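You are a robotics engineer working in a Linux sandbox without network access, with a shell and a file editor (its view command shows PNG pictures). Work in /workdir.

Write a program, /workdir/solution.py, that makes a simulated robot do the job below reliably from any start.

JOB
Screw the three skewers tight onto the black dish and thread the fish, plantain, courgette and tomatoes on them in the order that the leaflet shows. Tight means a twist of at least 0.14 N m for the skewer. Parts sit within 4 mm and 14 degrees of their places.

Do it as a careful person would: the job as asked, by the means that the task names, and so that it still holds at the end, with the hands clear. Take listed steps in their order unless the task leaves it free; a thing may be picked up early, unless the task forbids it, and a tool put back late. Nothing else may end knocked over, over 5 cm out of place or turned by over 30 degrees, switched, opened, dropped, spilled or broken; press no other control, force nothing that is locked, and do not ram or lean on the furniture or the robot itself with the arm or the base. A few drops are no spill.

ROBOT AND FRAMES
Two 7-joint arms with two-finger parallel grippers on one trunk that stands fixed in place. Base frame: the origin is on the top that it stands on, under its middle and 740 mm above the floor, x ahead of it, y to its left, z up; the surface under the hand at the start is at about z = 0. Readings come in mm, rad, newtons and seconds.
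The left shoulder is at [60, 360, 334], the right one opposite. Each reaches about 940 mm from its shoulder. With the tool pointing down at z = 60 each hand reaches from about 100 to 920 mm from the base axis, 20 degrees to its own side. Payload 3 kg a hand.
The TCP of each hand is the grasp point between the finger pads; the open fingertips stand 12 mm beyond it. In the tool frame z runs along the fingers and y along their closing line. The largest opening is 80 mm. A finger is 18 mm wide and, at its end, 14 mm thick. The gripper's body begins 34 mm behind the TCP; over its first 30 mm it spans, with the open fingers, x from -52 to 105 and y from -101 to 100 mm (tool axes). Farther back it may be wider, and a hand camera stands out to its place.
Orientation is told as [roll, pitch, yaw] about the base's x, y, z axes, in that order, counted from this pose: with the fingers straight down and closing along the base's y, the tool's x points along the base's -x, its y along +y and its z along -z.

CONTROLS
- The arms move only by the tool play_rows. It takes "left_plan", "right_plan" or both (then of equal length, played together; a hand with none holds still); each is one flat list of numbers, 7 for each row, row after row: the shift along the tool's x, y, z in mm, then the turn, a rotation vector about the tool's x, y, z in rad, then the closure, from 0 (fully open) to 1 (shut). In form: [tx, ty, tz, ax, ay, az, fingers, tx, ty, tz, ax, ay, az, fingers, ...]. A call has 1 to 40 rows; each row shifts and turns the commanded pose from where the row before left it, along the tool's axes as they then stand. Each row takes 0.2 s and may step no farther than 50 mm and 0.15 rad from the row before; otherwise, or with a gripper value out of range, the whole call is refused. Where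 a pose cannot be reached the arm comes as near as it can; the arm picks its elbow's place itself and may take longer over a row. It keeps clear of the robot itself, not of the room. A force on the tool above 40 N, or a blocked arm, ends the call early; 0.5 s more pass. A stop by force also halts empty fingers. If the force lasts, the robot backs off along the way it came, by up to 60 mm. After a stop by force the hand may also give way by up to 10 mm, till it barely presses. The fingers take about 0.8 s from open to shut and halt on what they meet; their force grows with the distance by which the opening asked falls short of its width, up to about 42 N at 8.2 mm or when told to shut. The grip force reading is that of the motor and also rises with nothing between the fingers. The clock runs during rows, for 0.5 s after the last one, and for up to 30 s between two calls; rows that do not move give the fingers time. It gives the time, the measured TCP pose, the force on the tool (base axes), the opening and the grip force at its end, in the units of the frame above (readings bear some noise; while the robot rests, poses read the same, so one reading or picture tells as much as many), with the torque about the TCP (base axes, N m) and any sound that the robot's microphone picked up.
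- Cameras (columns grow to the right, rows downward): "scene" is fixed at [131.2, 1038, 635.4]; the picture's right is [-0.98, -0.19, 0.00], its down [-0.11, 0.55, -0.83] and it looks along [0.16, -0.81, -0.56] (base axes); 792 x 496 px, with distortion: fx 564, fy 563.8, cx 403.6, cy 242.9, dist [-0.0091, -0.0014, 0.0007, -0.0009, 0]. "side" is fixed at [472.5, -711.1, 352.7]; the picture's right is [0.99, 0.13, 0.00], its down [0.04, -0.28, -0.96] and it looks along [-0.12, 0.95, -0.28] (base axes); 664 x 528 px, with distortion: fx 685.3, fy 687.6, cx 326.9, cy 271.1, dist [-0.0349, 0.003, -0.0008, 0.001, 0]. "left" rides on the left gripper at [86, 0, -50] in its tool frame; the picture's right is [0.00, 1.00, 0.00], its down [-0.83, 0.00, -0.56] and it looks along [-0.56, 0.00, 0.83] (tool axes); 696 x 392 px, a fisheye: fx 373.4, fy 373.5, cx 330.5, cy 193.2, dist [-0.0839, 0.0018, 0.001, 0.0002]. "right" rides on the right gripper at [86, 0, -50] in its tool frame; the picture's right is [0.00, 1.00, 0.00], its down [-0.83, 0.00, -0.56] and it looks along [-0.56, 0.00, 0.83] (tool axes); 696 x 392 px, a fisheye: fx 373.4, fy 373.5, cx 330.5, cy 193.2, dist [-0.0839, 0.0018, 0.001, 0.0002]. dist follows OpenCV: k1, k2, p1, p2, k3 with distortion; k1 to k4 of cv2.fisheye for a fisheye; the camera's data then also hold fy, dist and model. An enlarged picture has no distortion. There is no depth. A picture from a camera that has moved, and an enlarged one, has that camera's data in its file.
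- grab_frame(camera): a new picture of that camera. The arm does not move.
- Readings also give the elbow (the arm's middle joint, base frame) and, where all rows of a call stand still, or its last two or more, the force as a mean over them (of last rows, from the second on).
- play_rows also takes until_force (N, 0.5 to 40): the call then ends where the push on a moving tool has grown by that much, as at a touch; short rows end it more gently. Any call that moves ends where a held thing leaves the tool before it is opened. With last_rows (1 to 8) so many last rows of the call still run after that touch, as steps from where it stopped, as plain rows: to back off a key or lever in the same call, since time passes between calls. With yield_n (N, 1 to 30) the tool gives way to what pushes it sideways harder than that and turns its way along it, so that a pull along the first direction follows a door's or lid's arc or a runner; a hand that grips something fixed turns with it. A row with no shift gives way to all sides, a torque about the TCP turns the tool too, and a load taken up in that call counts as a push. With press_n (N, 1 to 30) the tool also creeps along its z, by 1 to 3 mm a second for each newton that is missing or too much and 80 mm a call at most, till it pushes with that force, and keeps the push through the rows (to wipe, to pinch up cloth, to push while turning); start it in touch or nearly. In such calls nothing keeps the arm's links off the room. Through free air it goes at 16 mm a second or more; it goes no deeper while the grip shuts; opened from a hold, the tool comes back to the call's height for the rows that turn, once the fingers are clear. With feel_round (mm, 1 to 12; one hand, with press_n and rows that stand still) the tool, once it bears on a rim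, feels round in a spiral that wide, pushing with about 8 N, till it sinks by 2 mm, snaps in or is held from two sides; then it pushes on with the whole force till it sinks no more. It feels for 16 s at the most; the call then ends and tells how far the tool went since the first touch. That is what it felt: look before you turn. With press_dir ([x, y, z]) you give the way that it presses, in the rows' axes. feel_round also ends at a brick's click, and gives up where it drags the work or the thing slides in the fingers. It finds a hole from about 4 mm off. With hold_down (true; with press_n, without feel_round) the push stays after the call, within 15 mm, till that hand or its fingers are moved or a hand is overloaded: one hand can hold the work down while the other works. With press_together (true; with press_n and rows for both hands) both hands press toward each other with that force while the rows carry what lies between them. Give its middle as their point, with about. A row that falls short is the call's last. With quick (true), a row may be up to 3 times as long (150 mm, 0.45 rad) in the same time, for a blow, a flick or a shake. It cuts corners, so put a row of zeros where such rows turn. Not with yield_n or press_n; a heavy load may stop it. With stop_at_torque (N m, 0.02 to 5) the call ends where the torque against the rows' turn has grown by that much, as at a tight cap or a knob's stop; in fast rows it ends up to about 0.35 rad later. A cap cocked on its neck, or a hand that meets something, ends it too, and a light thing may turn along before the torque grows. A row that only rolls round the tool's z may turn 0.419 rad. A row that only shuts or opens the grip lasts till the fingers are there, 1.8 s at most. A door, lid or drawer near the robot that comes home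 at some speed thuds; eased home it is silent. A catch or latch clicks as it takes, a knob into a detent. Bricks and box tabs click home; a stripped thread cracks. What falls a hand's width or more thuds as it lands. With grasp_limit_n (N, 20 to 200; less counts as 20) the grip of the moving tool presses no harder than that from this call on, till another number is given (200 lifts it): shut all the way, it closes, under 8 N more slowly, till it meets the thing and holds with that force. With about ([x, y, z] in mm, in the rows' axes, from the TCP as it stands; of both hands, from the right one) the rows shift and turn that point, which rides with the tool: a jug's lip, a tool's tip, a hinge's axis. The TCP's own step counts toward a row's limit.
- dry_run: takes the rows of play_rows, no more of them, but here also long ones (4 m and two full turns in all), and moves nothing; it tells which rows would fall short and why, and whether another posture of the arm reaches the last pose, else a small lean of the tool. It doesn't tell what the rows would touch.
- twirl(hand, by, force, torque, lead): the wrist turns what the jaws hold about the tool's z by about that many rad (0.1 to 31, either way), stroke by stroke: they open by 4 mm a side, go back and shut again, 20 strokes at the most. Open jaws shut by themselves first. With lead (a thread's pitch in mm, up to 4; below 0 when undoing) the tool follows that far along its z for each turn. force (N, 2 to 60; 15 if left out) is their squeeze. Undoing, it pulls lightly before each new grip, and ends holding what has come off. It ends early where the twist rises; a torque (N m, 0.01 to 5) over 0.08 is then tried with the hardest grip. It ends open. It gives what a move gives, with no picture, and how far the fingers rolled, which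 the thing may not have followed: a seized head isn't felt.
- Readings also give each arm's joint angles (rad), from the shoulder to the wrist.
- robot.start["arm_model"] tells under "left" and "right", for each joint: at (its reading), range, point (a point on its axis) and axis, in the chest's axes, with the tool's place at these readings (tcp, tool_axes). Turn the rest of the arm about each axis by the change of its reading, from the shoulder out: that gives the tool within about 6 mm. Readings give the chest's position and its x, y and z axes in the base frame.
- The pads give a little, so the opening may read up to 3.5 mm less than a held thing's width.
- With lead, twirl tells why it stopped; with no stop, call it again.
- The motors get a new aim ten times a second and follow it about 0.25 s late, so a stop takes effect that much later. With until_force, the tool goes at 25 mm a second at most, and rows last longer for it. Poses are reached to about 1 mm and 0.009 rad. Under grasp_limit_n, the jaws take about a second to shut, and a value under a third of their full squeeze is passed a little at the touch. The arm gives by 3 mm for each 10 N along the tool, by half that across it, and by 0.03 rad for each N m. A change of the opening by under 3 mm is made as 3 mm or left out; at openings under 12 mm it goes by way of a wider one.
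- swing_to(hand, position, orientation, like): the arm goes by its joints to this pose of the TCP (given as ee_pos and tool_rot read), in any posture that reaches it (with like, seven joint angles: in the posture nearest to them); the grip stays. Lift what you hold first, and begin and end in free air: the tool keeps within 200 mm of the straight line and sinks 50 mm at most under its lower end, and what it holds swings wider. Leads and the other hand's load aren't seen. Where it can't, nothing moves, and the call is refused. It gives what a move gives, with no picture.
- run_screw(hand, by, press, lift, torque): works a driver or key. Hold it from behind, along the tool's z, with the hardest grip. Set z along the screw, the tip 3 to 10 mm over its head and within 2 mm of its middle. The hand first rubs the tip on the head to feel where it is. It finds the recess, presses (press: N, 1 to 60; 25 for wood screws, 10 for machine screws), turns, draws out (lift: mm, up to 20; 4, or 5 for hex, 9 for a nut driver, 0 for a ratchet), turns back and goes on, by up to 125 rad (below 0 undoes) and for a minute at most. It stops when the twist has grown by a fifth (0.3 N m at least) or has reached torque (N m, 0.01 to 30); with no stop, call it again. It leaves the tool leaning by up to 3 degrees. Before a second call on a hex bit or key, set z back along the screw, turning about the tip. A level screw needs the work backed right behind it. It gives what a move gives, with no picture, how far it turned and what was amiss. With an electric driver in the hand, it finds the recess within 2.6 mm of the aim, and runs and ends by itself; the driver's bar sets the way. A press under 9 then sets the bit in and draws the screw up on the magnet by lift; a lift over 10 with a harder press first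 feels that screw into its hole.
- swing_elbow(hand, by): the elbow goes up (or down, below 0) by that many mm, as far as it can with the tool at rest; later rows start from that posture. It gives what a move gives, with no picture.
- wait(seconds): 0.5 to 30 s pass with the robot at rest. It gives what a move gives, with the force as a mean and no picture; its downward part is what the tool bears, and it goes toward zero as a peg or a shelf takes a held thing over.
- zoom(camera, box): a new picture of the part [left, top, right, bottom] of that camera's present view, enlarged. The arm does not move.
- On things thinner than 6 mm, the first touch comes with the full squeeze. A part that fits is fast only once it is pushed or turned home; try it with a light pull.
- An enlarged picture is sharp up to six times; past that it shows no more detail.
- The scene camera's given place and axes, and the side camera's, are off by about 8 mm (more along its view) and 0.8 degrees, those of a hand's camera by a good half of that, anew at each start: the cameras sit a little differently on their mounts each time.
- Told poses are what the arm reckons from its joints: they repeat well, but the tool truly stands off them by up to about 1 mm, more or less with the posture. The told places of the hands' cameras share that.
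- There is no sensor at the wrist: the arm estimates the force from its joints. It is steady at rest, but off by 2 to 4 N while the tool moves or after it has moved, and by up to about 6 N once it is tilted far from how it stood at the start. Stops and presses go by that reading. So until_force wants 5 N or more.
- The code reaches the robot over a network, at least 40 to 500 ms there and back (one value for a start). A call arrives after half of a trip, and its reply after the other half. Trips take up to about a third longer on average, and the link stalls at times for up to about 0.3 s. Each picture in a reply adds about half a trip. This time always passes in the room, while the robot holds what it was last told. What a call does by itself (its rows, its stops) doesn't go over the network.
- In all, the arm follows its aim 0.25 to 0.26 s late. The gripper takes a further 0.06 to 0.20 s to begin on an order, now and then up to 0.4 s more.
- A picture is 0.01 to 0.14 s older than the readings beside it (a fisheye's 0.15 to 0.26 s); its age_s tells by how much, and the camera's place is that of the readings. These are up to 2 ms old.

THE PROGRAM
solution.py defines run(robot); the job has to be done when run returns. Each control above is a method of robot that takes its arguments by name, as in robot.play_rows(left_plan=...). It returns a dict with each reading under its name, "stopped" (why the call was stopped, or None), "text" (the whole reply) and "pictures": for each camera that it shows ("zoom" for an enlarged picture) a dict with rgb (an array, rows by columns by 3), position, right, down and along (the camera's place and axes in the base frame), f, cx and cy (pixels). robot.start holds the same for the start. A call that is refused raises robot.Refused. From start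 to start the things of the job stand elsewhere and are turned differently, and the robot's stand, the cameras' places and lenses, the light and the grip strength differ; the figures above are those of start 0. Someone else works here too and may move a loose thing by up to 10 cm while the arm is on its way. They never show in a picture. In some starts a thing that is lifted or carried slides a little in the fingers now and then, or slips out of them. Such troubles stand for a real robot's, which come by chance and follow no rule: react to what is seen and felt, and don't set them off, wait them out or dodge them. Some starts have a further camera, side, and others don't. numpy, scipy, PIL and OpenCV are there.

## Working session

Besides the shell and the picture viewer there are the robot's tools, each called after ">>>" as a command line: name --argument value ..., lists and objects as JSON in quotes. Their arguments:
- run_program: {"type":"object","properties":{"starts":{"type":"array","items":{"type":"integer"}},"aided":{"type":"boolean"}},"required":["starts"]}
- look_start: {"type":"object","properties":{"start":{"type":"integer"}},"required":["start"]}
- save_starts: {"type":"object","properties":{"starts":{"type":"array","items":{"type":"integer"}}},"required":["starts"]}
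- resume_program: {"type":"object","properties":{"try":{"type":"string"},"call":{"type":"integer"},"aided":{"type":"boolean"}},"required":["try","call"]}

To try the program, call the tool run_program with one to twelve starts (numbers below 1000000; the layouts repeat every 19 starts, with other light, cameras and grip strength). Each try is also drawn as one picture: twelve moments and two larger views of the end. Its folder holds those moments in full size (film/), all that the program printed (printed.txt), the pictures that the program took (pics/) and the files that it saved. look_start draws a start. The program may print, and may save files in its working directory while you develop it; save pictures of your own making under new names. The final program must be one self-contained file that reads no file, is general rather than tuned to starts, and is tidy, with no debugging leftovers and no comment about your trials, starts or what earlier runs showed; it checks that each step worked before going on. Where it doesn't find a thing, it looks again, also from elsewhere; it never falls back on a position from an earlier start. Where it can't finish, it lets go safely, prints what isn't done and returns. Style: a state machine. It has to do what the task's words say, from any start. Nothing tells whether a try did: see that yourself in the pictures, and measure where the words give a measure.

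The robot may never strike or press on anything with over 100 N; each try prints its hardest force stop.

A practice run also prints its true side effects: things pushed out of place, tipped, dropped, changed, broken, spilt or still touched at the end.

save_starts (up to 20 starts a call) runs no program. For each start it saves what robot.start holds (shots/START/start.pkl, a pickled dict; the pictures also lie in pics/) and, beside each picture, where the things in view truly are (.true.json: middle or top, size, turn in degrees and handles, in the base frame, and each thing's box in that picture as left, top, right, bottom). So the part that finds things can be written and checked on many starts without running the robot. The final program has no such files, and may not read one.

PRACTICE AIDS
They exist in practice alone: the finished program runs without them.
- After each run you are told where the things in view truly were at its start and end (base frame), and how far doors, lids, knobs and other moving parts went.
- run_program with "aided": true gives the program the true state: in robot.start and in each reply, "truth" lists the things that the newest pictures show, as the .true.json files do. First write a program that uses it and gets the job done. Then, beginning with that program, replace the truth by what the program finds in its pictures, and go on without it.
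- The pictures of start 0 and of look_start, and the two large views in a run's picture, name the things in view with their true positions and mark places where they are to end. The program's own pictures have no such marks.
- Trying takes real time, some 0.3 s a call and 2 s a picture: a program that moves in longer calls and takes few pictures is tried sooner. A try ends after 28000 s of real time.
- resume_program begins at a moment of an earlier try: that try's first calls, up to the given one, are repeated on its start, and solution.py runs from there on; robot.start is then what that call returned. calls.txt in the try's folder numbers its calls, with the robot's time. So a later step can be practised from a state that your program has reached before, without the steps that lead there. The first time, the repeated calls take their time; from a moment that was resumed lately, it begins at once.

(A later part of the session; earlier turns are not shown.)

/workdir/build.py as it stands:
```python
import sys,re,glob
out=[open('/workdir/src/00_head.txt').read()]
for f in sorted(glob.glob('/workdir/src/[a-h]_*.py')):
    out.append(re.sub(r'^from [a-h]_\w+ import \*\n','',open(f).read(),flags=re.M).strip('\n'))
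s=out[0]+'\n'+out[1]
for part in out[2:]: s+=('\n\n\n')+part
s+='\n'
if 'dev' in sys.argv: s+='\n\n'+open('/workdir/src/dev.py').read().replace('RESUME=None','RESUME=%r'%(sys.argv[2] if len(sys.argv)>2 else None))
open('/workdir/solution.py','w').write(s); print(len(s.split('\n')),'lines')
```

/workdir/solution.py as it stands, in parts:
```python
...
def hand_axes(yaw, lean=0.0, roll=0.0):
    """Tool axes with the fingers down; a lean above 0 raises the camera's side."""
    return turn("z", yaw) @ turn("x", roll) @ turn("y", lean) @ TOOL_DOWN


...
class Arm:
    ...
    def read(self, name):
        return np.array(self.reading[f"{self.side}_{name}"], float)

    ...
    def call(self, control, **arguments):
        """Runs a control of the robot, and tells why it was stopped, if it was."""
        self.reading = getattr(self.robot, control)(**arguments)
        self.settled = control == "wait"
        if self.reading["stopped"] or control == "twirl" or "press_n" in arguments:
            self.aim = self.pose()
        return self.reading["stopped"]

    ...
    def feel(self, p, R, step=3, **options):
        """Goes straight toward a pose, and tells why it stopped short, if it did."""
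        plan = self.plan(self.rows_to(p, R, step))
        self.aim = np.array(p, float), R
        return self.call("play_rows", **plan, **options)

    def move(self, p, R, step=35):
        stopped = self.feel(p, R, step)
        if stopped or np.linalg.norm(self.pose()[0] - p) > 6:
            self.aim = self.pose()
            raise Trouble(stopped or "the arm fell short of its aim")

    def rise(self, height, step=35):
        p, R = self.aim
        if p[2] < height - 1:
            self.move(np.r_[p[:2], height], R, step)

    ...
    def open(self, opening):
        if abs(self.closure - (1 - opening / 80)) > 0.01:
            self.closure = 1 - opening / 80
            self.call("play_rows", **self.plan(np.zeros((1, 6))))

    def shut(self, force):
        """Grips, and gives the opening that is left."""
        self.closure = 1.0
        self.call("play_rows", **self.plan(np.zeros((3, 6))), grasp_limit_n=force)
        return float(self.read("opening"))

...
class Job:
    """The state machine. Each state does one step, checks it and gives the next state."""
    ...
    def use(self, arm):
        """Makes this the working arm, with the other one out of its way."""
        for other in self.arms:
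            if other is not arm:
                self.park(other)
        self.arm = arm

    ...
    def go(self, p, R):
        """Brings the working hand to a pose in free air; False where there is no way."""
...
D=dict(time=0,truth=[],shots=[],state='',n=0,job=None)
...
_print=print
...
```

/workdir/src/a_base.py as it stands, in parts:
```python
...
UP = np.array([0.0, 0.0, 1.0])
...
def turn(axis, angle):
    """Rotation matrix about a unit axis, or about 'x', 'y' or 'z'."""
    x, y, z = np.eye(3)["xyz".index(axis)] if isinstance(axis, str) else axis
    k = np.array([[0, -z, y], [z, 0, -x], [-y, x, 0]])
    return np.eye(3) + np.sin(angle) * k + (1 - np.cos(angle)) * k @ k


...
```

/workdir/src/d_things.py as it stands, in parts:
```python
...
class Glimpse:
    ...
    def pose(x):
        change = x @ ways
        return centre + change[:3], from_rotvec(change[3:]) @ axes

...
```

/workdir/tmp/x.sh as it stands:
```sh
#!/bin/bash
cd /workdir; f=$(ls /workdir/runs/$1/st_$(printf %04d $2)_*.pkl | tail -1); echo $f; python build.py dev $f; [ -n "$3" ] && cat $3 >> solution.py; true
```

>>> run_program --starts '[0,21,3,5]' --aided true

```text
start 0: the program ran to its end; ended at 86 s after 66 calls; force stops 0; side effects: none; picture: runs/025_start0/film.png
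truly, at the start (base frame, mm): skewer dish middle [351.0, 189.0, 15.0], turned -87.0 degrees; plantain slice middle [210.0, 182.0, 11.0], turned -20.0 degrees; fish chunk middle [332.0, 566.0, 25.0], turned -36.0 degrees; courgette slice middle [547.0, -142.0, 9.0], turned 56.0 degrees; cherry tomato middle [177.0, -16.0, 14.0], turned -35.0 degrees; courgette slice middle [250.0, -138.0, 9.0], turned 88.0 degrees; cherry tomato middle [476.0, 126.0, 14.0], turned -15.0 degrees; plantain slice middle [180.0, 246.0, 11.0], turned 16.0 degrees; fish chunk middle [225.0, 442.0, 25.0], turned -53.0 degrees; fish chunk middle [210.0, 583.0, 25.0], turned -78.0 degrees; courgette slice middle [516.0, 60.0, 9.0], turned 60.0 degrees; cherry tomato middle [455.0, 185.0, 14.0], turned 117.0 degrees; plantain slice middle [388.0, 398.0, 23.0], turned -11.0 degrees; skewer middle [321.0, -184.0, 85.0], turned -85.0 degrees; skewer middle [396.0, -178.0, 85.0], turned -85.0 degrees; skewer middle [471.0, -172.0, 85.0], turned -85.0 degrees
truly, at the end (base frame, mm): skewer dish middle [351.0, 189.0, 15.0], turned -87.0 degrees; plantain slice middle [210.0, 182.0, 11.0], turned -20.0 degrees; fish chunk middle [332.0, 566.0, 25.0], turned -36.0 degrees; courgette slice middle [547.0, -142.0, 9.0], turned 56.0 degrees; cherry tomato middle [177.0, -15.0, 14.0], turned -34.0 degrees; courgette slice middle [250.0, -138.0, 9.0], turned 88.0 degrees; cherry tomato middle [476.0, 126.0, 14.0], turned -15.0 degrees; plantain slice middle [180.0, 246.0, 11.0], turned 16.0 degrees; fish chunk middle [225.0, 442.0, 25.0], turned -53.0 degrees; fish chunk middle [210.0, 583.0, 25.0], turned -78.0 degrees; courgette slice middle [516.0, 60.0, 9.0], turned 60.0 degrees; cherry tomato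 middle [455.0, 185.0, 14.0], turned 117.0 degrees; plantain slice middle [388.0, 398.0, 23.0], turned -11.0 degrees; skewer middle [321.0, -184.0, 85.0], turned -85.0 degrees; skewer middle [396.0, -178.0, 85.0], turned -85.0 degrees; skewer middle [471.0, -172.0, 85.0], turned -85.0 degrees
(33,) ['33.3/2.2', '33.3/0.2']
(32.7,) ['32.8/1.6', '33.3/1.3']
(32.5,) ['32.8/1.9', '31.6/6.2']
(34.2, 33.5) ['34.5/0.0 34.5/0.1', '34.5/0.1 34.5/0.0']
(34.2, 33.2) ['34.5/0.1 34.5/0.1', '34.5/0.0 34.5/0.0']
(34.2, 32.7) ['34.5/0.2 32.2/3.0', '34.2/0.0 34.2/0.0']
(33.6, 33) ['33.3/0.1 33.3/0.2', '33.3/0.1 33.3/0.0']
(33.6, 32.6) ['33.3/0.0 33.3/0.1', '33.3/0.0 33.3/0.1']
(33.2, 32.5) ['33.3/0.1 33.3/0.1', '33.3/0.0 33.3/0.0']
(35, 32.5) ['35.4/0.1 32.8/1.5', '34.8/0.0 32.5/2.7']
full 0.0/32.8

start 21: the program ran to its end; ended at 69 s after 66 calls; force stops 0; side effects: none; picture: runs/025_start21/film.png
truly, at the start (base frame, mm): skewer dish middle [355.0, -92.0, 15.0], turned -89.0 degrees; plantain slice middle [459.0, 296.0, 11.0], turned 58.0 degrees; fish chunk middle [329.0, 205.0, 25.0], turned -153.0 degrees; courgette slice middle [427.0, -544.0, 9.0], turned 116.0 degrees; cherry tomato middle [487.0, -375.0, 26.0], turned 80.0 degrees; courgette slice middle [186.0, -401.0, 9.0], turned -113.0 degrees; cherry tomato middle [498.0, -488.0, 14.0], turned -172.0 degrees; plantain slice middle [526.0, -137.0, 11.0], turned 52.0 degrees; fish chunk middle [481.0, 37.0, 17.0], turned 20.0 degrees; fish chunk middle [456.0, -81.0, 13.0], turned 154.0 degrees; courgette slice middle [227.0, -103.0, 9.0], turned 160.0 degrees; cherry tomato middle [503.0, -230.0, 14.0], turned 117.0 degrees; plantain slice middle [228.0, -18.0, 11.0], turned -52.0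 degrees; skewer middle [285.0, -455.0, 85.0], turned -99.0 degrees; skewer middle [359.0, -467.0, 85.0], turned -99.0 degrees; skewer middle [433.0, -479.0, 85.0], turned -99.0 degrees
truly, at the end (base frame, mm): skewer dish middle [355.0, -92.0, 15.0], turned -89.0 degrees; plantain slice middle [459.0, 296.0, 11.0], turned 58.0 degrees; fish chunk middle [329.0, 205.0, 25.0], turned -153.0 degrees; courgette slice middle [427.0, -544.0, 9.0], turned 116.0 degrees; cherry tomato middle [487.0, -375.0, 26.0], turned 80.0 degrees; courgette slice middle [186.0, -401.0, 9.0], turned -113.0 degrees; cherry tomato middle [498.0, -488.0, 14.0], turned -172.0 degrees; plantain slice middle [526.0, -137.0, 11.0], turned 52.0 degrees; fish chunk middle [481.0, 37.0, 17.0], turned 20.0 degrees; fish chunk middle [456.0, -81.0, 13.0], turned 154.0 degrees; courgette slice middle [227.0, -103.0, 9.0], turned 160.0 degrees; cherry tomato middle [503.0, -230.0, 14.0], turned 117.0 degrees; plantain slice middle [228.0, -18.0, 11.0], turned -52.0 degrees; skewer middle [285.0, -455.0, 85.0], turned -99.0 degrees; skewer middle [359.0, -467.0, 85.0], turned -99.0 degrees; skewer middle [433.0, -479.0, 85.0], turned -99.0 degrees
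(33,) ['33.1/0.2', '33.1/0.1']
(32.7,) ['33.1/0.0', '33.1/0.0']
(32.5,) ['32.4/0.3', '32.4/0.1']
(34.2, 33.5) ['34.3/0.2 34.3/0.1', '34.3/0.1 34.3/0.1']
(34.2, 33.2) ['34.3/0.2 34.3/0.1', '34.3/0.0 34.3/0.1']
(34.2, 32.7) ['34.3/0.1 34.3/0.0', '34.3/0.1 34.3/0.0']
(33.6, 33) ['33.4/0.0 33.4/0.1', '33.4/0.1 33.4/0.0']
(33.6, 32.6) ['33.4/0.1 33.4/0.0', '33.4/0.1 33.4/0.1']
(33.2, 32.5) ['33.4/0.1 33.4/0.0', '33.4/0.1 33.4/0.0']
(35, 32.5) ['35.3/0.0 32.4/0.1', '35.3/0.0 32.4/0.0']
full 0.0/18.6

start 3: the program ran to its end; ended at 83 s after 66 calls; force stops 0; side effects: none; picture: runs/025_start3/film.png
truly, at the start (base frame, mm): skewer dish middle [233.0, -106.0, 15.0], turned -89.0 degrees; plantain slice middle [370.0, 160.0, 23.0], turned -148.0 degrees; fish chunk middle [491.0, 10.0, 13.0], turned 55.0 degrees; courgette slice middle [431.0, -182.0, 15.0], turned 179.0 degrees; cherry tomato middle [194.0, -394.0, 14.0], turned -76.0 degrees; courgette slice middle [449.0, -75.0, 9.0], turned -37.0 degrees; cherry tomato middle [522.0, -468.0, 14.0], turned 45.0 degrees; plantain slice middle [316.0, 300.0, 11.0], turned -52.0 degrees; fish chunk middle [180.0, 57.0, 17.0], turned 175.0 degrees; fish chunk middle [145.0, 223.0, 13.0], turned 128.0 degrees; courgette slice middle [575.0, -293.0, 16.0], turned -169.0 degrees; cherry tomato middle [522.0, -142.0, 14.0], turned -86.0 degrees; plantain slice middle [225.0, 317.0, 11.0], turned -115.0 degrees; skewer middle [374.0, -384.0, 85.0], turned -84.0 degrees; skewer middle [449.0, -376.0, 85.0], turned -84.0 degrees; skewer middle [524.0, -368.0, 85.0], turned -84.0 degrees
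truly, at the end (base frame, mm): skewer dish middle [233.0, -106.0, 15.0], turned -89.0 degrees; plantain slice middle [370.0, 160.0, 23.0], turned -148.0 degrees; fish chunk middle [491.0, 10.0, 13.0], turned 55.0 degrees; courgette slice middle [431.0, -182.0, 15.0], turned 179.0 degrees; cherry tomato middle [194.0, -394.0, 14.0], turned -76.0 degrees; courgette slice middle [449.0, -75.0, 9.0], turned -37.0 degrees; cherry tomato middle [522.0, -468.0, 14.0], turned 45.0 degrees; plantain slice middle [316.0, 300.0, 11.0], turned -52.0 degrees; fish chunk middle [180.0, 57.0, 17.0], turned 175.0 degrees; fish chunk middle [145.0, 223.0, 13.0], turned 128.0 degrees; courgette slice middle [575.0, -293.0, 16.0], turned -169.0 degrees; cherry tomato middle [522.0, -143.0, 14.0], turned -85.0 degrees; plantain slice middle [225.0, 317.0, 11.0], turned -115.0 degrees; skewer middle [374.0, -384.0, 85.0], turned -84.0 degrees; skewer middle [449.0, -376.0, 85.0], turned -84.0 degrees; skewer middle [524.0, -368.0, 85.0], turned -84.0 degrees
(33,) ['33.5/1.2', '33.3/1.9']
(32.7,) ['33.1/2.1', '30.7/18.3']
(32.5,) ['31.4/18.9', '30.7/18.6']
(34.2, 33.5) ['33.9/0.0 33.9/1.1', '33.9/0.3 33.9/0.3']
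(34.2, 33.2) ['33.9/0.0 33.9/0.0', '33.9/0.1 33.9/0.1']
(34.2, 32.7) ['33.9/0.2 33.9/0.0', '33.9/0.0 33.9/0.1']
(33.6, 33) ['33.9/0.1 33.9/0.1', '33.9/0.1 33.9/0.1']
(33.6, 32.6) ['33.9/0.1 33.9/0.1', '33.9/0.1 33.9/0.1']
(33.2, 32.5) ['33.5/2.1 33.3/1.3', '33.8/1.3 30.8/17.8']
(35, 32.5) ['34.6/0.1 32.9/2.8', '34.9/0.1 33.0/2.5']
full 0.0/15.9

start 5: the program ran to its end; ended at 93 s after 66 calls; force stops 0; side effects: none; picture: runs/025_start5/film.png
truly, at the start (base frame, mm): skewer dish middle [355.0, -88.0, 15.0], turned -90.0 degrees; plantain slice middle [472.0, -51.0, 11.0], turned 41.0 degrees; fish chunk middle [351.0, 92.0, 25.0], turned -95.0 degrees; courgette slice middle [367.0, -531.0, 9.0], turned -162.0 degrees; cherry tomato middle [293.0, -543.0, 14.0], turned -179.0 degrees; courgette slice middle [527.0, -394.0, 9.0], turned 77.0 degrees; cherry tomato middle [230.0, -99.0, 14.0], turned 108.0 degrees; plantain slice middle [418.0, 186.0, 23.0], turned -83.0 degrees; fish chunk middle [208.0, 12.0, 13.0], turned -125.0 degrees; fish chunk middle [184.0, 196.0, 13.0], turned -36.0 degrees; courgette slice middle [344.0, -362.0, 21.0], turned 139.0 degrees; cherry tomato middle [461.0, -129.0, 14.0], turned 134.0 degrees; plantain slice middle [435.0, 308.0, 11.0], turned 174.0 degrees; skewer middle [269.0, -424.0, 85.0], turned -88.0 degrees; skewer middle [344.0, -422.0, 85.0], turned -88.0 degrees; skewer middle [419.0, -420.0, 85.0], turned -88.0 degrees
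truly, at the end (base frame, mm): skewer dish middle [355.0, -88.0, 15.0], turned -90.0 degrees; plantain slice middle [472.0, -51.0, 11.0], turned 41.0 degrees; fish chunk middle [351.0, 92.0, 25.0], turned -95.0 degrees; courgette slice middle [367.0, -531.0, 9.0], turned -162.0 degrees; cherry tomato middle [293.0, -543.0, 14.0], turned -179.0 degrees; courgette slice middle [527.0, -394.0, 9.0], turned 77.0 degrees; cherry tomato middle [230.0, -98.0, 14.0], turned 109.0 degrees; plantain slice middle [418.0, 186.0, 23.0], turned -83.0 degrees; fish chunk middle [208.0, 12.0, 13.0], turned -125.0 degrees; fish chunk middle [184.0, 196.0, 13.0], turned -36.0 degrees; courgette slice middle [344.0, -362.0, 21.0], turned 139.0 degrees; cherry tomato middle [461.0, -129.0, 14.0], turned 134.0 degrees; plantain slice middle [435.0, 308.0, 11.0], turned 174.0 degrees; skewer middle [269.0, -424.0, 85.0], turned -88.0 degrees; skewer middle [344.0, -422.0, 85.0], turned -88.0 degrees; skewer middle [419.0, -420.0, 85.0], turned -88.0 degrees
(33,) ['33.0/0.1', '33.0/0.1']
(32.7,) ['33.0/0.0', '33.0/0.0']
(32.5,) ['32.0/0.6', '32.2/0.0']
(34.2, 33.5) ['34.1/0.0 34.1/0.1', '34.1/0.1 34.1/0.0']
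(34.2, 33.2) ['34.1/0.1 34.1/0.1', '34.1/0.0 34.1/0.0']
(34.2, 32.7) ['34.1/0.0 34.1/0.0', '34.1/0.0 34.1/0.0']
(33.6, 33) ['33.0/0.0 33.0/0.1', '33.0/0.1 33.0/0.1']
(33.6, 32.6) ['33.0/0.0 33.0/0.0', '33.0/0.1 33.0/0.1']
(33.2, 32.5) ['33.0/0.0 33.0/0.1', '33.0/0.0 33.0/0.1']
(35, 32.5) ['35.1/0.0 32.0/0.0', '35.1/0.1 32.0/0.0']
full 0.0/18.6
```

```bash
cd /workdir
cat > tmp/e4.py <<'E'
def start(s):
    for a in s.arms: p,R=a.aim; a.feel(np.r_[p[:2],max(p[2],400)],R,35)
    D['robot'].grab_frame(camera='scene'); T=list(D['truth'])
    def goto(name):
        best=[]
        for t in T:
            if name in t['name'] and t['tilt']<3:
                c=np.array(t['centre'],float); room=min(np.linalg.norm(np.array(u['centre'][:2])-c[:2])-(110 if 'dish' in u['name'] else 70 if u['name']=='skewer' else 0) for u in T if u is not t and u['size'][0]<300 and 'board' not in u['name'])
                for a in s.arms:
                    r=np.linalg.norm((c-a.joints.shoulder)[:2])
                    if 350<r<740 and c[0]<540: best.append((room,a.side,c,np.radians((t['yaw']+45)%90-45) if name=='fish' else 0))
        if not best: return None
        room,side,c,yaw=max(best,key=lambda b:b[0]); a=s.arms[side=='right']; s.use(a); R=hand_axes(yaw)
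        a.open(60); s.go(np.r_[c[:2],250],R); a.move(c+[0,0,50],R); a.feel(c+[0,0,3+3*(name=='courgette')],R,10); return a
    def rd(): return '%.1f/%.1f'%(arm.read('opening'),arm.read('gripper_force'))
    for name in ('fish','plantain','courgette'):
        arm=goto(name)
        if arm:
            o=[]
            for f in (20,200):
                arm.shut(f); o.append(rd()); arm.call('wait',seconds=25); o.append(rd()); arm.open(60)
            arm.shut(20); o.append(rd()); arm.open(60); arm.rise(250); _print(name,o)
Job.start=start; Job.recover=Job.report
E
python build.py dev; cat tmp/e4.py >> solution.py; ls runs/017_start21 | grep -E "tighten|screw|thread" | tr '\n' ' '
```

```text
1607 lines
st_0094_screw.pkl st_0101_tighten.pkl st_0151_screw.pkl st_0164_tighten.pkl st_0214_screw.pkl st_0228_tighten.pkl st_0284_screw.pkl st_0297_tighten.pkl st_0343_thread.pkl st_0378_thread.pkl st_0417_thread.pkl st_0430_thread.pkl st_0443_thread.pkl st_0484_thread.pkl st_0555_thread.pkl st_0590_thread.pkl st_0603_thread.pkl st_0638_thread.pkl st_0673_thread.pkl st_0708_thread.pkl st_0721_thread.pkl st_0734_thread.pkl st_0771_thread.pkl st_0784_thread.pkl st_0797_thread.pkl st_0834_thread.pkl st_0847_thread.pkl 
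```

>>> run_program --starts '[0,21]' --aided true

```text
start 0: the program ran to its end; ended at 11 s after 6 calls; force stops 0; side effects: none; picture: runs/026_start0/film.png
truly, at the start (base frame, mm): skewer dish middle [351.0, 189.0, 15.0], turned -87.0 degrees; plantain slice middle [210.0, 182.0, 11.0], turned -20.0 degrees; fish chunk middle [332.0, 566.0, 25.0], turned -36.0 degrees; courgette slice middle [547.0, -142.0, 9.0], turned 56.0 degrees; cherry tomato middle [177.0, -16.0, 14.0], turned -35.0 degrees; courgette slice middle [250.0, -138.0, 9.0], turned 88.0 degrees; cherry tomato middle [476.0, 126.0, 14.0], turned -15.0 degrees; plantain slice middle [180.0, 246.0, 11.0], turned 16.0 degrees; fish chunk middle [225.0, 442.0, 25.0], turned -53.0 degrees; fish chunk middle [210.0, 583.0, 25.0], turned -78.0 degrees; courgette slice middle [516.0, 60.0, 9.0], turned 60.0 degrees; cherry tomato middle [455.0, 185.0, 14.0], turned 117.0 degrees; plantain slice middle [388.0, 398.0, 23.0], turned -11.0 degrees; skewer middle [321.0, -184.0, 85.0], turned -85.0 degrees; skewer middle [396.0, -178.0, 85.0], turned -85.0 degrees; skewer middle [471.0, -172.0, 85.0], turned -85.0 degrees
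truly, at the end (base frame, mm): skewer dish middle [351.0, 189.0, 15.0], turned -87.0 degrees; plantain slice middle [210.0, 182.0, 11.0], turned -20.0 degrees; fish chunk middle [332.0, 566.0, 25.0], turned -36.0 degrees; courgette slice middle [547.0, -142.0, 9.0], turned 56.0 degrees; cherry tomato middle [177.0, -16.0, 14.0], turned -35.0 degrees; courgette slice middle [250.0, -138.0, 9.0], turned 88.0 degrees; cherry tomato middle [476.0, 126.0, 14.0], turned -15.0 degrees; plantain slice middle [180.0, 246.0, 11.0], turned 16.0 degrees; fish chunk middle [225.0, 442.0, 25.0], turned -53.0 degrees; fish chunk middle [210.0, 583.0, 25.0], turned -78.0 degrees; courgette slice middle [516.0, 60.0, 9.0], turned 60.0 degrees; cherry tomato middle [455.0, 185.0, 14.0], turned 117.0 degrees; plantain slice middle [388.0, 398.0, 23.0], turned -11.0 degrees; skewer middle [321.0, -184.0, 85.0], turned -85.0 degrees; skewer middle [396.0, -178.0, 85.0], turned -85.0 degrees; skewer middle [471.0, -172.0, 85.0], turned -85.0 degrees
start: the arm fell short of its aim
Not done: skewer 1 is not screwed tight.
Not done: skewer 1 lacks plantain, fish, courgette, tomato.
Not done: skewer 2 is not screwed tight.
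Not done: skewer 2 lacks courgette, tomato, plantain, fish.
Not done: skewer 3 is not screwed tight.
Not done: skewer 3 lacks fish, courgette, tomato, plantain.

start 21: the program ran to its end; ended at 220 s after 43 calls; force stops 1, the hardest at 53 N; side effects: none; picture: runs/026_start21/film.png
truly, at the start (base frame, mm): skewer dish middle [355.0, -92.0, 15.0], turned -89.0 degrees; plantain slice middle [459.0, 296.0, 11.0], turned 58.0 degrees; fish chunk middle [329.0, 205.0, 25.0], turned -153.0 degrees; courgette slice middle [427.0, -544.0, 9.0], turned 116.0 degrees; cherry tomato middle [487.0, -375.0, 26.0], turned 80.0 degrees; courgette slice middle [186.0, -401.0, 9.0], turned -113.0 degrees; cherry tomato middle [498.0, -488.0, 14.0], turned -172.0 degrees; plantain slice middle [526.0, -137.0, 11.0], turned 52.0 degrees; fish chunk middle [481.0, 37.0, 17.0], turned 20.0 degrees; fish chunk middle [456.0, -81.0, 13.0], turned 154.0 degrees; courgette slice middle [227.0, -103.0, 9.0], turned 160.0 degrees; cherry tomato middle [503.0, -230.0, 14.0], turned 117.0 degrees; plantain slice middle [228.0, -18.0, 11.0], turned -52.0 degrees; skewer middle [285.0, -455.0, 85.0], turned -99.0 degrees; skewer middle [359.0, -467.0, 85.0], turned -99.0 degrees; skewer middle [433.0, -479.0, 85.0], turned -99.0 degrees
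truly, at the end (base frame, mm): skewer dish middle [355.0, -92.0, 15.0], turned -89.0 degrees; plantain slice middle [459.0, 296.0, 11.0], turned 59.0 degrees; fish chunk middle [330.0, 205.0, 25.0], turned -152.0 degrees; courgette slice middle [427.0, -544.0, 9.0], turned 116.0 degrees; cherry tomato middle [487.0, -375.0, 26.0], turned 80.0 degrees; courgette slice middle [186.0, -401.0, 9.0], turned -113.0 degrees; cherry tomato middle [498.0, -488.0, 14.0], turned -172.0 degrees; plantain slice middle [526.0, -137.0, 11.0], turned 52.0 degrees; fish chunk middle [481.0, 37.0, 17.0], turned 20.0 degrees; fish chunk middle [456.0, -81.0, 13.0], turned 154.0 degrees; courgette slice middle [226.0, -103.0, 9.0], turned 159.0 degrees; cherry tomato middle [503.0, -230.0, 14.0], turned 117.0 degrees; plantain slice middle [228.0, -18.0, 11.0], turned -52.0 degrees; skewer middle [285.0, -455.0, 85.0], turned -99.0 degrees; skewer middle [359.0, -467.0, 85.0], turned -99.0 degrees; skewer middle [433.0, -479.0, 85.0], turned -99.0 degrees
fish ['31.4/18.4', '31.4/18.6', '31.2/24.1', '31.2/24.2', '31.4/18.6']
plantain ['38.9/18.7', '38.9/18.2', '38.9/23.7', '38.9/23.2', '38.9/18.6']
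courgette ['38.9/17.9', '38.9/17.0', '38.4/23.3', '38.4/23.6', '38.6/17.4']
```

```bash
cd /workdir; tmp/lg 017_start21 85 240 | grep -v "dish\|fit" | cut -c1-260 | head -70; grep -h twirl runs/017_start*/log.txt | grep -v TRUTH | cut -c1-420 | head -8
```

```text
== #85 t=125 align right ('skewer', ([432., -478., 30.]), 1)
 check_held skewer [352.5 -78.9 229.7] d [-1.8 -0.4 2.4] tilt 1 yaw 76 q 0.90 || err [-2.5 -0.9 2.7] tilt 0 yaw -23.0
 check_held skewer [353.2 -79.7 60.1] d [-1.3 -0. 1.3] tilt 1 yaw 76 q 0.91 || err [-1.8 -0.7 1.1] tilt 0 yaw -23.0
== #93 t=131 seat right ('skewer', ([432., -478., 30.]), 1)
 #94 {'uf': 6} [354.6, -79.5, 141.9] F [-1.3, -1.2, -2.1] Tz 0.09 op 5.0 24.1 TOUCH12
== #94 t=134 screw right 
 #95 twirl {} [354.7, -78.2, 138.8] F [-1.8, -1.5, -1.1] Tz 0.06 op 12.0 0.1 fingers rolled: 17.453 | strokes: 7
 TRUTH twirl [([356.0, -91.0, 15.0], -89.0, 0), ([355.0, -79.0, 91.0], 58.0, 0)]
 #97 twirl {} [354.6, -78.1, 138.3] F [1.1, -1.9, -2.1] Tz -0.01 op 12.0 0.1 it turns too hard, or the strokes slip, at about 0.13 N m fingers rolled: 3.386 | strokes: 4
 TRUTH twirl [([355.0, -90.0, 15.0], -89.0, 0), ([355.0, -78.0, 91.0], -2.0, 0)]
== #101 t=232 tighten right 
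 descent right [354. -79. 37.] yaw 106 lean 40 roll -7 None
 #107 {'uf': 8} [354.4, -77.5, 37.7] F [-0.1, 1.1, -1.2] Tz 0.14 op 40.1 0.0 
 #108 {'lim': 32} [353.9, -77.7, 37.8] F [-2.6, -0.3, -1.3] Tz 0.18 op 25.0 23.8 
 #109 {'stop_at_torque': 0.18} [354.1, -77.2, 37.9] F [-0.7, 1.8, -0.5] Tz 0.34 op 24.7 23.6 
 #113 {'lim': 32} [353.9, -77.5, 38.0] F [-0.6, 2.3, -1.3] Tz 0.19 op 25.2 24.0 
 #114 {'stop_at_torque': 0.18} [354.4, -78.1, 38.0] F [0.0, 0.8, 1.1] Tz 0.05 op 25.2 23.7 TORQUE3
 TRUTH tighten [([355.0, -90.0, 15.0], -89.0, 0), ([355.0, -78.0, 91.0], -20.0, 0)]
== #120 t=265 locate right ('skewer', ([358., -467., 30.]), 0)
== #129 t=275 pick right ('skewer', ([359., -468., 30.]), 0)
 descent right [359. -468. 133.] yaw -15 lean 15 roll 0 (([-26.5, 0. , 99. ]), ([0.26, 0. , -0.97]))
 pick skewer [357.4 -466.1 30.5] d [-1.1 1.5 0. ] tilt 0 yaw 0 q 0.68 || err [-1.6 0.9 -0.5] tilt 0 yaw -99.0
 #135 {'uf': 8} [359.1, -467.5, 133.4] F [-1.0, -0.7, -1.3] Tz 0.16 op 25.9 0.0 
 #136 {'lim': 200} [359.1, -467.5, 133.5] F [-1.0, -0.4, -1.4] Tz 0.16 op 5.0 24.2 
== #138 t=293 carry right ('skewer', ([359., -468., 30.]), 0)
 descent right [353. -4. 139.] yaw 46 lean 15 roll 0 (([-26.5, 0. , 99. ]), ([0.26, 0. , -0.97]))
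== #139 t=296 align right ('skewer', ([359., -468., 30.]), 0)
 check_held skewer [351.4 -4.4 228.7] d [-2.1 -0.5 1.2] tilt 2 yaw 61 q 0.92 || err [-1.6 -0.4 1.7] tilt 0 yaw -38.0
 check_held skewer [351.6 -4.9 59.6] d [-1.7 -0.5 0.7] tilt 0 yaw 61 q 0.88 || err [-1.4 0.1 1.6] tilt 0 yaw -38.0
== #147 t=301 seat right ('skewer', ([359., -468., 30.]), 0)
 #148 {'uf': 6} [353.4, -3.7, 142.5] F [-1.0, 1.6, -2.5] Tz 0.13 op 4.8 24.2 TOUCH11
== #151 t=308 screw right 
 descent right [353. -4. 142.] yaw 45 lean 0 roll 0 None
 #156 {'uf': 8} [352.9, -4.6, 142.2] F [-0.9, -0.5, 0.6] Tz 0.08 op 39.8 0.0 
 #157 {'lim': 200} [352.7, -4.5, 142.2] F [-1.6, 0.1, 0.6] Tz 0.08 op 4.8 24.1 
 #158 twirl {} [353.5, -3.6, 138.8] F [0.0, -0.7, -1.4] Tz -0.08 op 12.0 0.1 fingers rolled: 17.279 | strokes: 7
 TRUTH twirl [([354.0, -3.0, 91.0], 56.0, 0)]
 #160 twirl {} [351.4, -5.2, 139.4] F [-2.4, 1.1, -1.6] Tz -0.08 op 12.0 0.1 fingers rolled: 4.712 | strokes: 3
 TRUTH twirl [([353.0, -3.0, 91.0], -15.0, 0)]
== #164 t=409 tighten right 
 descent right [353. -5. 37.] yaw 151 lean 40 roll -7 None
 #170 {'uf': 8} [352.7, -4.9, 38.2] F [-1.1, -1.3, -1.3] Tz 0.28 op 40.1 0.1 
 #171 {'lim': 32} [352.8, -4.7, 38.4] F [-0.3, -0.3, -0.7] Tz 0.23 op 25.0 23.9 
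 #172 {'stop_at_torque': 0.18} [352.4, -4.5, 38.5] F [0.5, 2.0, -0.9] Tz 0.23 op 24.7 23.6 
 #176 {'lim': 32} [352.8, -5.1, 38.7] F [0.6, 1.4, 0.6] Tz 0.16 op 25.2 24.3 
 #177 {'stop_at_torque': 0.18} [352.8, -5.8, 38.5] F [-1.2, -1.9, 1.4] Tz 0.35 op 25.0 24.0 
 #181 {'lim': 32} [352.6, -5.0, 38.3] F [-1.6, 0.2, -0.1] Tz 0.22 op 25.2 24.0 
 #182 {'stop_at_torque': 0.18} [352.9, -5.7, 38.5] F [2.4, -1.5, -0.5] Tz 0.3 op 25.0 23.9 
tighten: the nut does not resist
== #187 t=453 recover right 
== #188 t=454 survey right 
 [('skew', 285, -455), ('fish', 328, 204), ('fish', 455, -81), ('fish', 479, 38), ('plan', 457, 296), ('plan', 227, -18), ('plan', 525, -137), ('cour', 227, -103), ('cour
== #214 t=486 screw left 
 descent left [352. -7. 142.] yaw -45 lean 0 roll 0 None
 #220 {'uf': 8} [351.8, -4.8, 142.3] F [0.7, -0.8, 0.0] Tz 0.14 op 40.1 0.1 
 #221 {'lim': 200} [351.9, -4.5, 142.3] F [1.6, 0.1, 0.1] Tz 0.09 op 4.8 24.1 
 #222 twirl {} [350.0, -3.0, 141.4] F [-0.3, 0.0, -0.8] Tz 0.05 op 12.0 0.1 fingers rolled: 19.199 | strokes: 7
 TRUTH twirl [([351.0, -4.0, 91.0], -35.0, 0)]
 #224 twirl {} [351.0, -2.8, 141.6] F [-1.3, -0.5, 1.2] Tz 0.0 op 12.0 0.0 fingers rolled: 2.793 | strokes: 3
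 TRUTH twirl [([351.0, -3.0, 91.0], -35.0, 0)]
== #228 t=595 tighten left 
 descent left [351. -4. 37.] yaw 46 lean 40 roll -7 None
 #234 {'uf': 8} [350.2, -4.2, 38.2] F [-1.2, 3.8, 2.6] Tz 0.12 op 39.8 0.0 
 #235 {'lim': 32} [349.7, -3.8, 37.7] F [-3.3, 5.3, 3.0] Tz 0.07 op 25.2 23.8 
 #236 {'stop_at_torque': 0.18} [349.8, -3.7, 38.3] F [-4.9, 5.0, 0.7] Tz 0.28 op 24.7 24.3 
 #240 {'lim': 32} [350.7, -4.5, 38.4] F [0.3, 1.8, 2.3] Tz 0.03 op 25.2 24.5 
 #241 {'stop_at_torque': 0.18} [350.7, -4.0, 38.7] F [0.8, 0.9, 3.4] Tz 0.2 op 24.7 24.3 
 #245 {'lim': 32} [350.5, -3.7, 38.3] F [0.4, 0.3, 1.1] Tz -0.04 op 25.2 23.8 
 #246 {'stop_at_torque': 0.18} [350.3, -3.7, 38.6] F [-1.2, 1.1, 1.0] Tz -0.12 op 25.0 24.3 TORQUE4
 TRUTH tighten [([353.0, -3.0, 91.0], -37.0, 0)]
   #138 twirl {} [349.7, 202.2, 138.3] F [-0.1, -1.3, -0.3] Tz 0.06 op 11.9 0.1  fingers rolled: 17.977 | strokes: 7
   #140 twirl {} [350.3, 202.4, 138.3] F [-2.0, 0.6, 1.8] Tz 0.17 op 11.9 0.0  fingers rolled: 4.014 | strokes: 3
   #203 twirl {} [349.7, 201.6, 142.6] F [-0.8, -1.4, -1.3] Tz -0.06 op 11.9 0.0  fingers rolled: 17.802 | strokes: 7
   #205 twirl {} [349.2, 201.2, 143.0] F [-1.3, -0.8, -1.0] Tz 0.1 op 11.9 0.0  fingers rolled: 4.189 | strokes: 3
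   #267 twirl {} [344.7, 277.8, 138.4] F [-3.5, 0.2, -0.4] Tz 0.02 op 11.9 0.0  fingers rolled: 17.453 | strokes: 7
   #269 twirl {} [344.4, 276.8, 138.7] F [-1.7, -0.5, 1.0] Tz 0.04 op 11.9 0.0  fingers rolled: 4.538 | strokes: 3
   #316 twirl {} [351.8, 128.8, 138.8] F [-0.8, 0.9, -1.4] Tz 0.05 op 11.9 0.0  fingers rolled: 18.151 | strokes: 7
   #318 twirl {} [351.6, 128.3, 139.0] F [-2.9, 0.2, 0.3] Tz 0.07 op 11.9 0.1  fingers rolled: 3.84 | strokes: 3
```

```bash
cd /workdir; cat > tmp/e3.py <<'E'
def tighten(s):
    arm=s.arm; arm.closure=0.5; arm.call('wait',seconds=0.5); arm.aim=arm.pose(); p,R=arm.aim
    def rd(n=4):
        o=[]
        for i in range(n): arm.call('wait',seconds=0.5); o.append(arm.read('ft_torque')[2])
        return np.array(o)
    def yaw():
        D['robot'].grab_frame(camera='scene'); return [t['yaw'] for t in D['truth'] if np.linalg.norm(np.array(t['centre'][:2])-p[:2])<15]
    _print(yaw(),rd(8))
    for lim,step in ((0,8),(20,8),(20,8),(20,20),(0,20),(200,8),(200,20),(200,20)):
        if lim: arm.shut(lim)
        a=rd(2); arm.feel(p,turn('z',-0.4)@R,step); z=arm.read('ft_torque')[2]; b=rd(); f=arm.read('force'); arm.open(40); c=rd(); _print(lim,step,a,'moved',z,b,f,'open',c,'T %.2f'%(b.mean()-c.mean()),yaw()); arm.move(p,R)
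    _print(arm.reading['text'])
Job.tighten=tighten; Job.recover=Job.report
E
tmp/x.sh 017_start21 101 tmp/e3.py
```

```text
/workdir/runs/017_start21/st_0101_tighten.pkl
1607 lines
```

>>> resume_program --try "017_start21" --call 107 --aided true

```text
start 21: the program ran to its end; ended at 391 s after 126 calls; force stops 0; side effects: none; picture: runs/027_start21/film.png
truly, at the start (base frame, mm): skewer dish middle [355.0, -92.0, 15.0], turned -89.0 degrees; plantain slice middle [459.0, 296.0, 11.0], turned 58.0 degrees; fish chunk middle [329.0, 205.0, 25.0], turned -153.0 degrees; courgette slice middle [427.0, -544.0, 9.0], turned 116.0 degrees; cherry tomato middle [487.0, -375.0, 26.0], turned 80.0 degrees; courgette slice middle [186.0, -401.0, 9.0], turned -113.0 degrees; cherry tomato middle [498.0, -488.0, 14.0], turned -172.0 degrees; plantain slice middle [526.0, -137.0, 11.0], turned 52.0 degrees; fish chunk middle [481.0, 37.0, 17.0], turned 20.0 degrees; fish chunk middle [456.0, -81.0, 13.0], turned 154.0 degrees; courgette slice middle [227.0, -103.0, 9.0], turned 160.0 degrees; cherry tomato middle [503.0, -230.0, 14.0], turned 117.0 degrees; plantain slice middle [228.0, -18.0, 11.0], turned -52.0 degrees; skewer middle [285.0, -455.0, 85.0], turned -99.0 degrees; skewer middle [359.0, -467.0, 85.0], turned -99.0 degrees; skewer middle [433.0, -479.0, 85.0], turned -99.0 degrees
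truly, at the end (base frame, mm): skewer dish middle [355.0, -90.0, 15.0], turned -89.0 degrees; plantain slice middle [459.0, 296.0, 11.0], turned 58.0 degrees; fish chunk middle [329.0, 205.0, 25.0], turned -153.0 degrees; courgette slice middle [427.0, -544.0, 9.0], turned 116.0 degrees; cherry tomato middle [487.0, -375.0, 26.0], turned 80.0 degrees; courgette slice middle [186.0, -401.0, 9.0], turned -113.0 degrees; cherry tomato middle [498.0, -488.0, 14.0], turned -172.0 degrees; plantain slice middle [526.0, -137.0, 11.0], turned 52.0 degrees; fish chunk middle [481.0, 37.0, 17.0], turned 20.0 degrees; fish chunk middle [456.0, -81.0, 13.0], turned 154.0 degrees; courgette slice middle [227.0, -103.0, 9.0], turned 160.0 degrees; cherry tomato middle [503.0, -230.0, 14.0], turned 117.0 degrees; plantain slice middle [228.0, -18.0, 11.0], turned -52.0 degrees; skewer middle [285.0, -455.0, 85.0], turned -99.0 degrees; skewer middle [359.0, -467.0, 85.0], turned -99.0 degrees; skewer middle [355.0, -78.0, 91.0], turned -19.0 degrees
[-89.0, -2.0] [0.13 0.13 0.14 0.14 0.14 0.14 0.15 0.14]
0 8 [0.14 0.14] moved 0.14 [0.15 0.13 0.14 0.13] [-0.8  1.3 -1. ] open [0.13 0.13 0.13 0.13] T 0.01 [-89.0, -2.0]
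20 8 [0.05 0.05] moved 0.18 [0.17 0.2  0.19 0.17] [-1.8 -0.8 -1.2] open [0.06 0.05 0.06 0.06] T 0.13 [-89.0, -14.0]
20 8 [0.15 0.14] moved 0.26 [0.28 0.26 0.23 0.24] [-2.6 -1.6  0.3] open [0.07 0.06 0.07 0.07] T 0.18 [-89.0, -14.0]
20 20 [0.18 0.17] moved 0.22 [0.21 0.21 0.19 0.18] [-3.3  0.  -0.9] open [0.19 0.19 0.19 0.18] T 0.01 [-89.0, -15.0]
0 20 [0.04 0.04] moved 0.18 [0.17 0.17 0.17 0.16] [-0.8  2.6 -1.1] open [0.17 0.17 0.16 0.17] T 0.00 [-89.0, -15.0]
200 8 [-0.06 -0.05] moved 0.3 [0.3  0.27 0.2  0.21] [-0.5  2.1 -0.5] open [0.03 0.02 0.02 0.01] T 0.23 [-89.0, -18.0]
200 20 [0.14 0.12] moved 0.38 [0.32 0.28 0.24 0.25] [-2.   1.1 -0.2] open [0.08 0.08 0.09 0.09] T 0.19 [-89.0, -19.0]
200 20 [0.15 0.15] moved 0.32 [0.29 0.23 0.22 0.23] [-1.   0.9 -0.8] open [0.16 0.15 0.17 0.16] T 0.08 [-89.0, -19.0]
time: 391.1
left_ee_pos: [149.7, 740.2, 429.9]
left_tool_rot: [0.0, 0.202, 1.3]
left_force: [-0.1, 0.4, 0.0]
left_ft_torque: [0.03, -0.02, -0.13]
left_opening: 79.9
left_gripper_force: 0.0
left_joint angles: [-1.286, -0.4, -0.042, 2.199, -0.021, 1.545, -0.019]
left_elbow: [44.1, 316.0, 657.0]
right_ee_pos: [354.1, -77.4, 37.8]
right_tool_rot: [-0.161, 0.689, 1.752]
right_force: [-0.9, 2.3, 0.6]
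right_ft_torque: [0.01, -0.09, -0.05]
right_opening: 39.6
right_gripper_force: 0.0
right_joint angles: [0.977, 0.435, -0.021, 2.381, -0.782, 0.901, -0.176]
right_elbow: [178.2, -189.0, 586.0]
right joints allow a turn about the tool's z of: [2.967, -3.665]
chest position: [0.0, -0.2, 334.0]
chest axes: [[1.0, 0.0, 0.0], [0.0, 1.0, 0.0], [0.0, 0.0, 1.0]]
```

```bash
cd /workdir
cat > tmp/e3.py <<'E'
def tighten(s):
    arm=s.arm; arm.closure=1-12/80; arm.call('wait',seconds=0.5); arm.aim=arm.pose(); p,R=arm.aim; _print(p,arm.read('opening'))
    arm.open(20)
    for lim in (0,200,0,200):
        o=[]
        if lim: arm.shut(lim)
        for a in (-0.6,0,-0.6,0)[:1]*1:
            for b in (-0.3,-0.6,-0.9): arm.feel(p,turn('z',b)@R,20); o.append(arm.read('ft_torque')[2])
        arm.open(20); o.append(arm.read('ft_torque')[2]); arm.move(p,R); o.append(arm.read('ft_torque')[2]); _print('twist',lim,np.array(o))
    for lim in (20,200):
        arm.move(p+6*UP,R); arm.shut(lim); o=[]
        for z in (2,4,6,8,10,12):
            st=arm.feel(p+(6-z)*UP,R,2); o.append((round(p[2]+6-arm.pose()[0][2],1),float(arm.read('force')[2])))
            if st: break
        arm.call('wait',seconds=2); _print('push',lim,arm.read('gripper_force'),o,arm.read('force')); arm.open(20)
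Job.tighten=tighten; Job.recover=Job.report
E
tmp/x.sh 017_start21 101 tmp/e3.py
```

```text
/workdir/runs/017_start21/st_0101_tighten.pkl
1607 lines
```

>>> resume_program --try "017_start21" --call 97

```text
start 21: the program ran to its end; ended at 286 s after 42 calls; force stops 0; side effects: none; picture: runs/028_start21/film.png
truly, at the start (base frame, mm): skewer dish middle [355.0, -92.0, 15.0], turned -89.0 degrees; plantain slice middle [459.0, 296.0, 11.0], turned 58.0 degrees; fish chunk middle [329.0, 205.0, 25.0], turned -153.0 degrees; courgette slice middle [427.0, -544.0, 9.0], turned 116.0 degrees; cherry tomato middle [487.0, -375.0, 26.0], turned 80.0 degrees; courgette slice middle [186.0, -401.0, 9.0], turned -113.0 degrees; cherry tomato middle [498.0, -488.0, 14.0], turned -172.0 degrees; plantain slice middle [526.0, -137.0, 11.0], turned 52.0 degrees; fish chunk middle [481.0, 37.0, 17.0], turned 20.0 degrees; fish chunk middle [456.0, -81.0, 13.0], turned 154.0 degrees; courgette slice middle [227.0, -103.0, 9.0], turned 160.0 degrees; cherry tomato middle [503.0, -230.0, 14.0], turned 117.0 degrees; plantain slice middle [228.0, -18.0, 11.0], turned -52.0 degrees; skewer middle [285.0, -455.0, 85.0], turned -99.0 degrees; skewer middle [359.0, -467.0, 85.0], turned -99.0 degrees; skewer middle [433.0, -479.0, 85.0], turned -99.0 degrees
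truly, at the end (base frame, mm): skewer dish middle [355.0, -90.0, 15.0], turned -89.0 degrees; plantain slice middle [459.0, 296.0, 11.0], turned 58.0 degrees; fish chunk middle [329.0, 205.0, 25.0], turned -153.0 degrees; courgette slice middle [427.0, -544.0, 9.0], turned 116.0 degrees; cherry tomato middle [487.0, -375.0, 26.0], turned 80.0 degrees; courgette slice middle [186.0, -401.0, 9.0], turned -113.0 degrees; cherry tomato middle [498.0, -488.0, 14.0], turned -172.0 degrees; plantain slice middle [526.0, -137.0, 11.0], turned 52.0 degrees; fish chunk middle [481.0, 37.0, 17.0], turned 20.0 degrees; fish chunk middle [456.0, -81.0, 13.0], turned 154.0 degrees; courgette slice middle [227.0, -103.0, 9.0], turned 160.0 degrees; cherry tomato middle [503.0, -230.0, 14.0], turned 117.0 degrees; plantain slice middle [228.0, -18.0, 11.0], turned -52.0 degrees; skewer middle [285.0, -455.0, 85.0], turned -99.0 degrees; skewer middle [359.0, -467.0, 85.0], turned -99.0 degrees; skewer middle [355.0, -78.0, 91.0], turned -3.0 degrees
[354.4 -78.  138.6] 12.0
twist 0 [ 0.01  0.07  0.07  0.07 -0.03]
twist 200 [ 0.14  0.07 -0.07 -0.09  0.02]
twist 0 [ 0.    0.01  0.02  0.02 -0.05]
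twist 200 [ 0.01  0.03  0.   -0.02 -0.02]
push 20 24.1 [(np.float64(0.1), 3.9), (np.float64(0.1), 9.6), (np.float64(0.1), 15.2), (np.float64(0.1), 20.5), (np.float64(0.1), 25.0), (np.float64(3.8), 21.5)] [-7.3 -1.3 21.2]
push 200 24.1 [(np.float64(-0.2), 4.2), (np.float64(-0.2), 9.9), (np.float64(-0.1), 15.5), (np.float64(-0.1), 20.7), (np.float64(-0.1), 26.1), (np.float64(3.0), 24.2)] [-7.8 -3.8 24. ]
```

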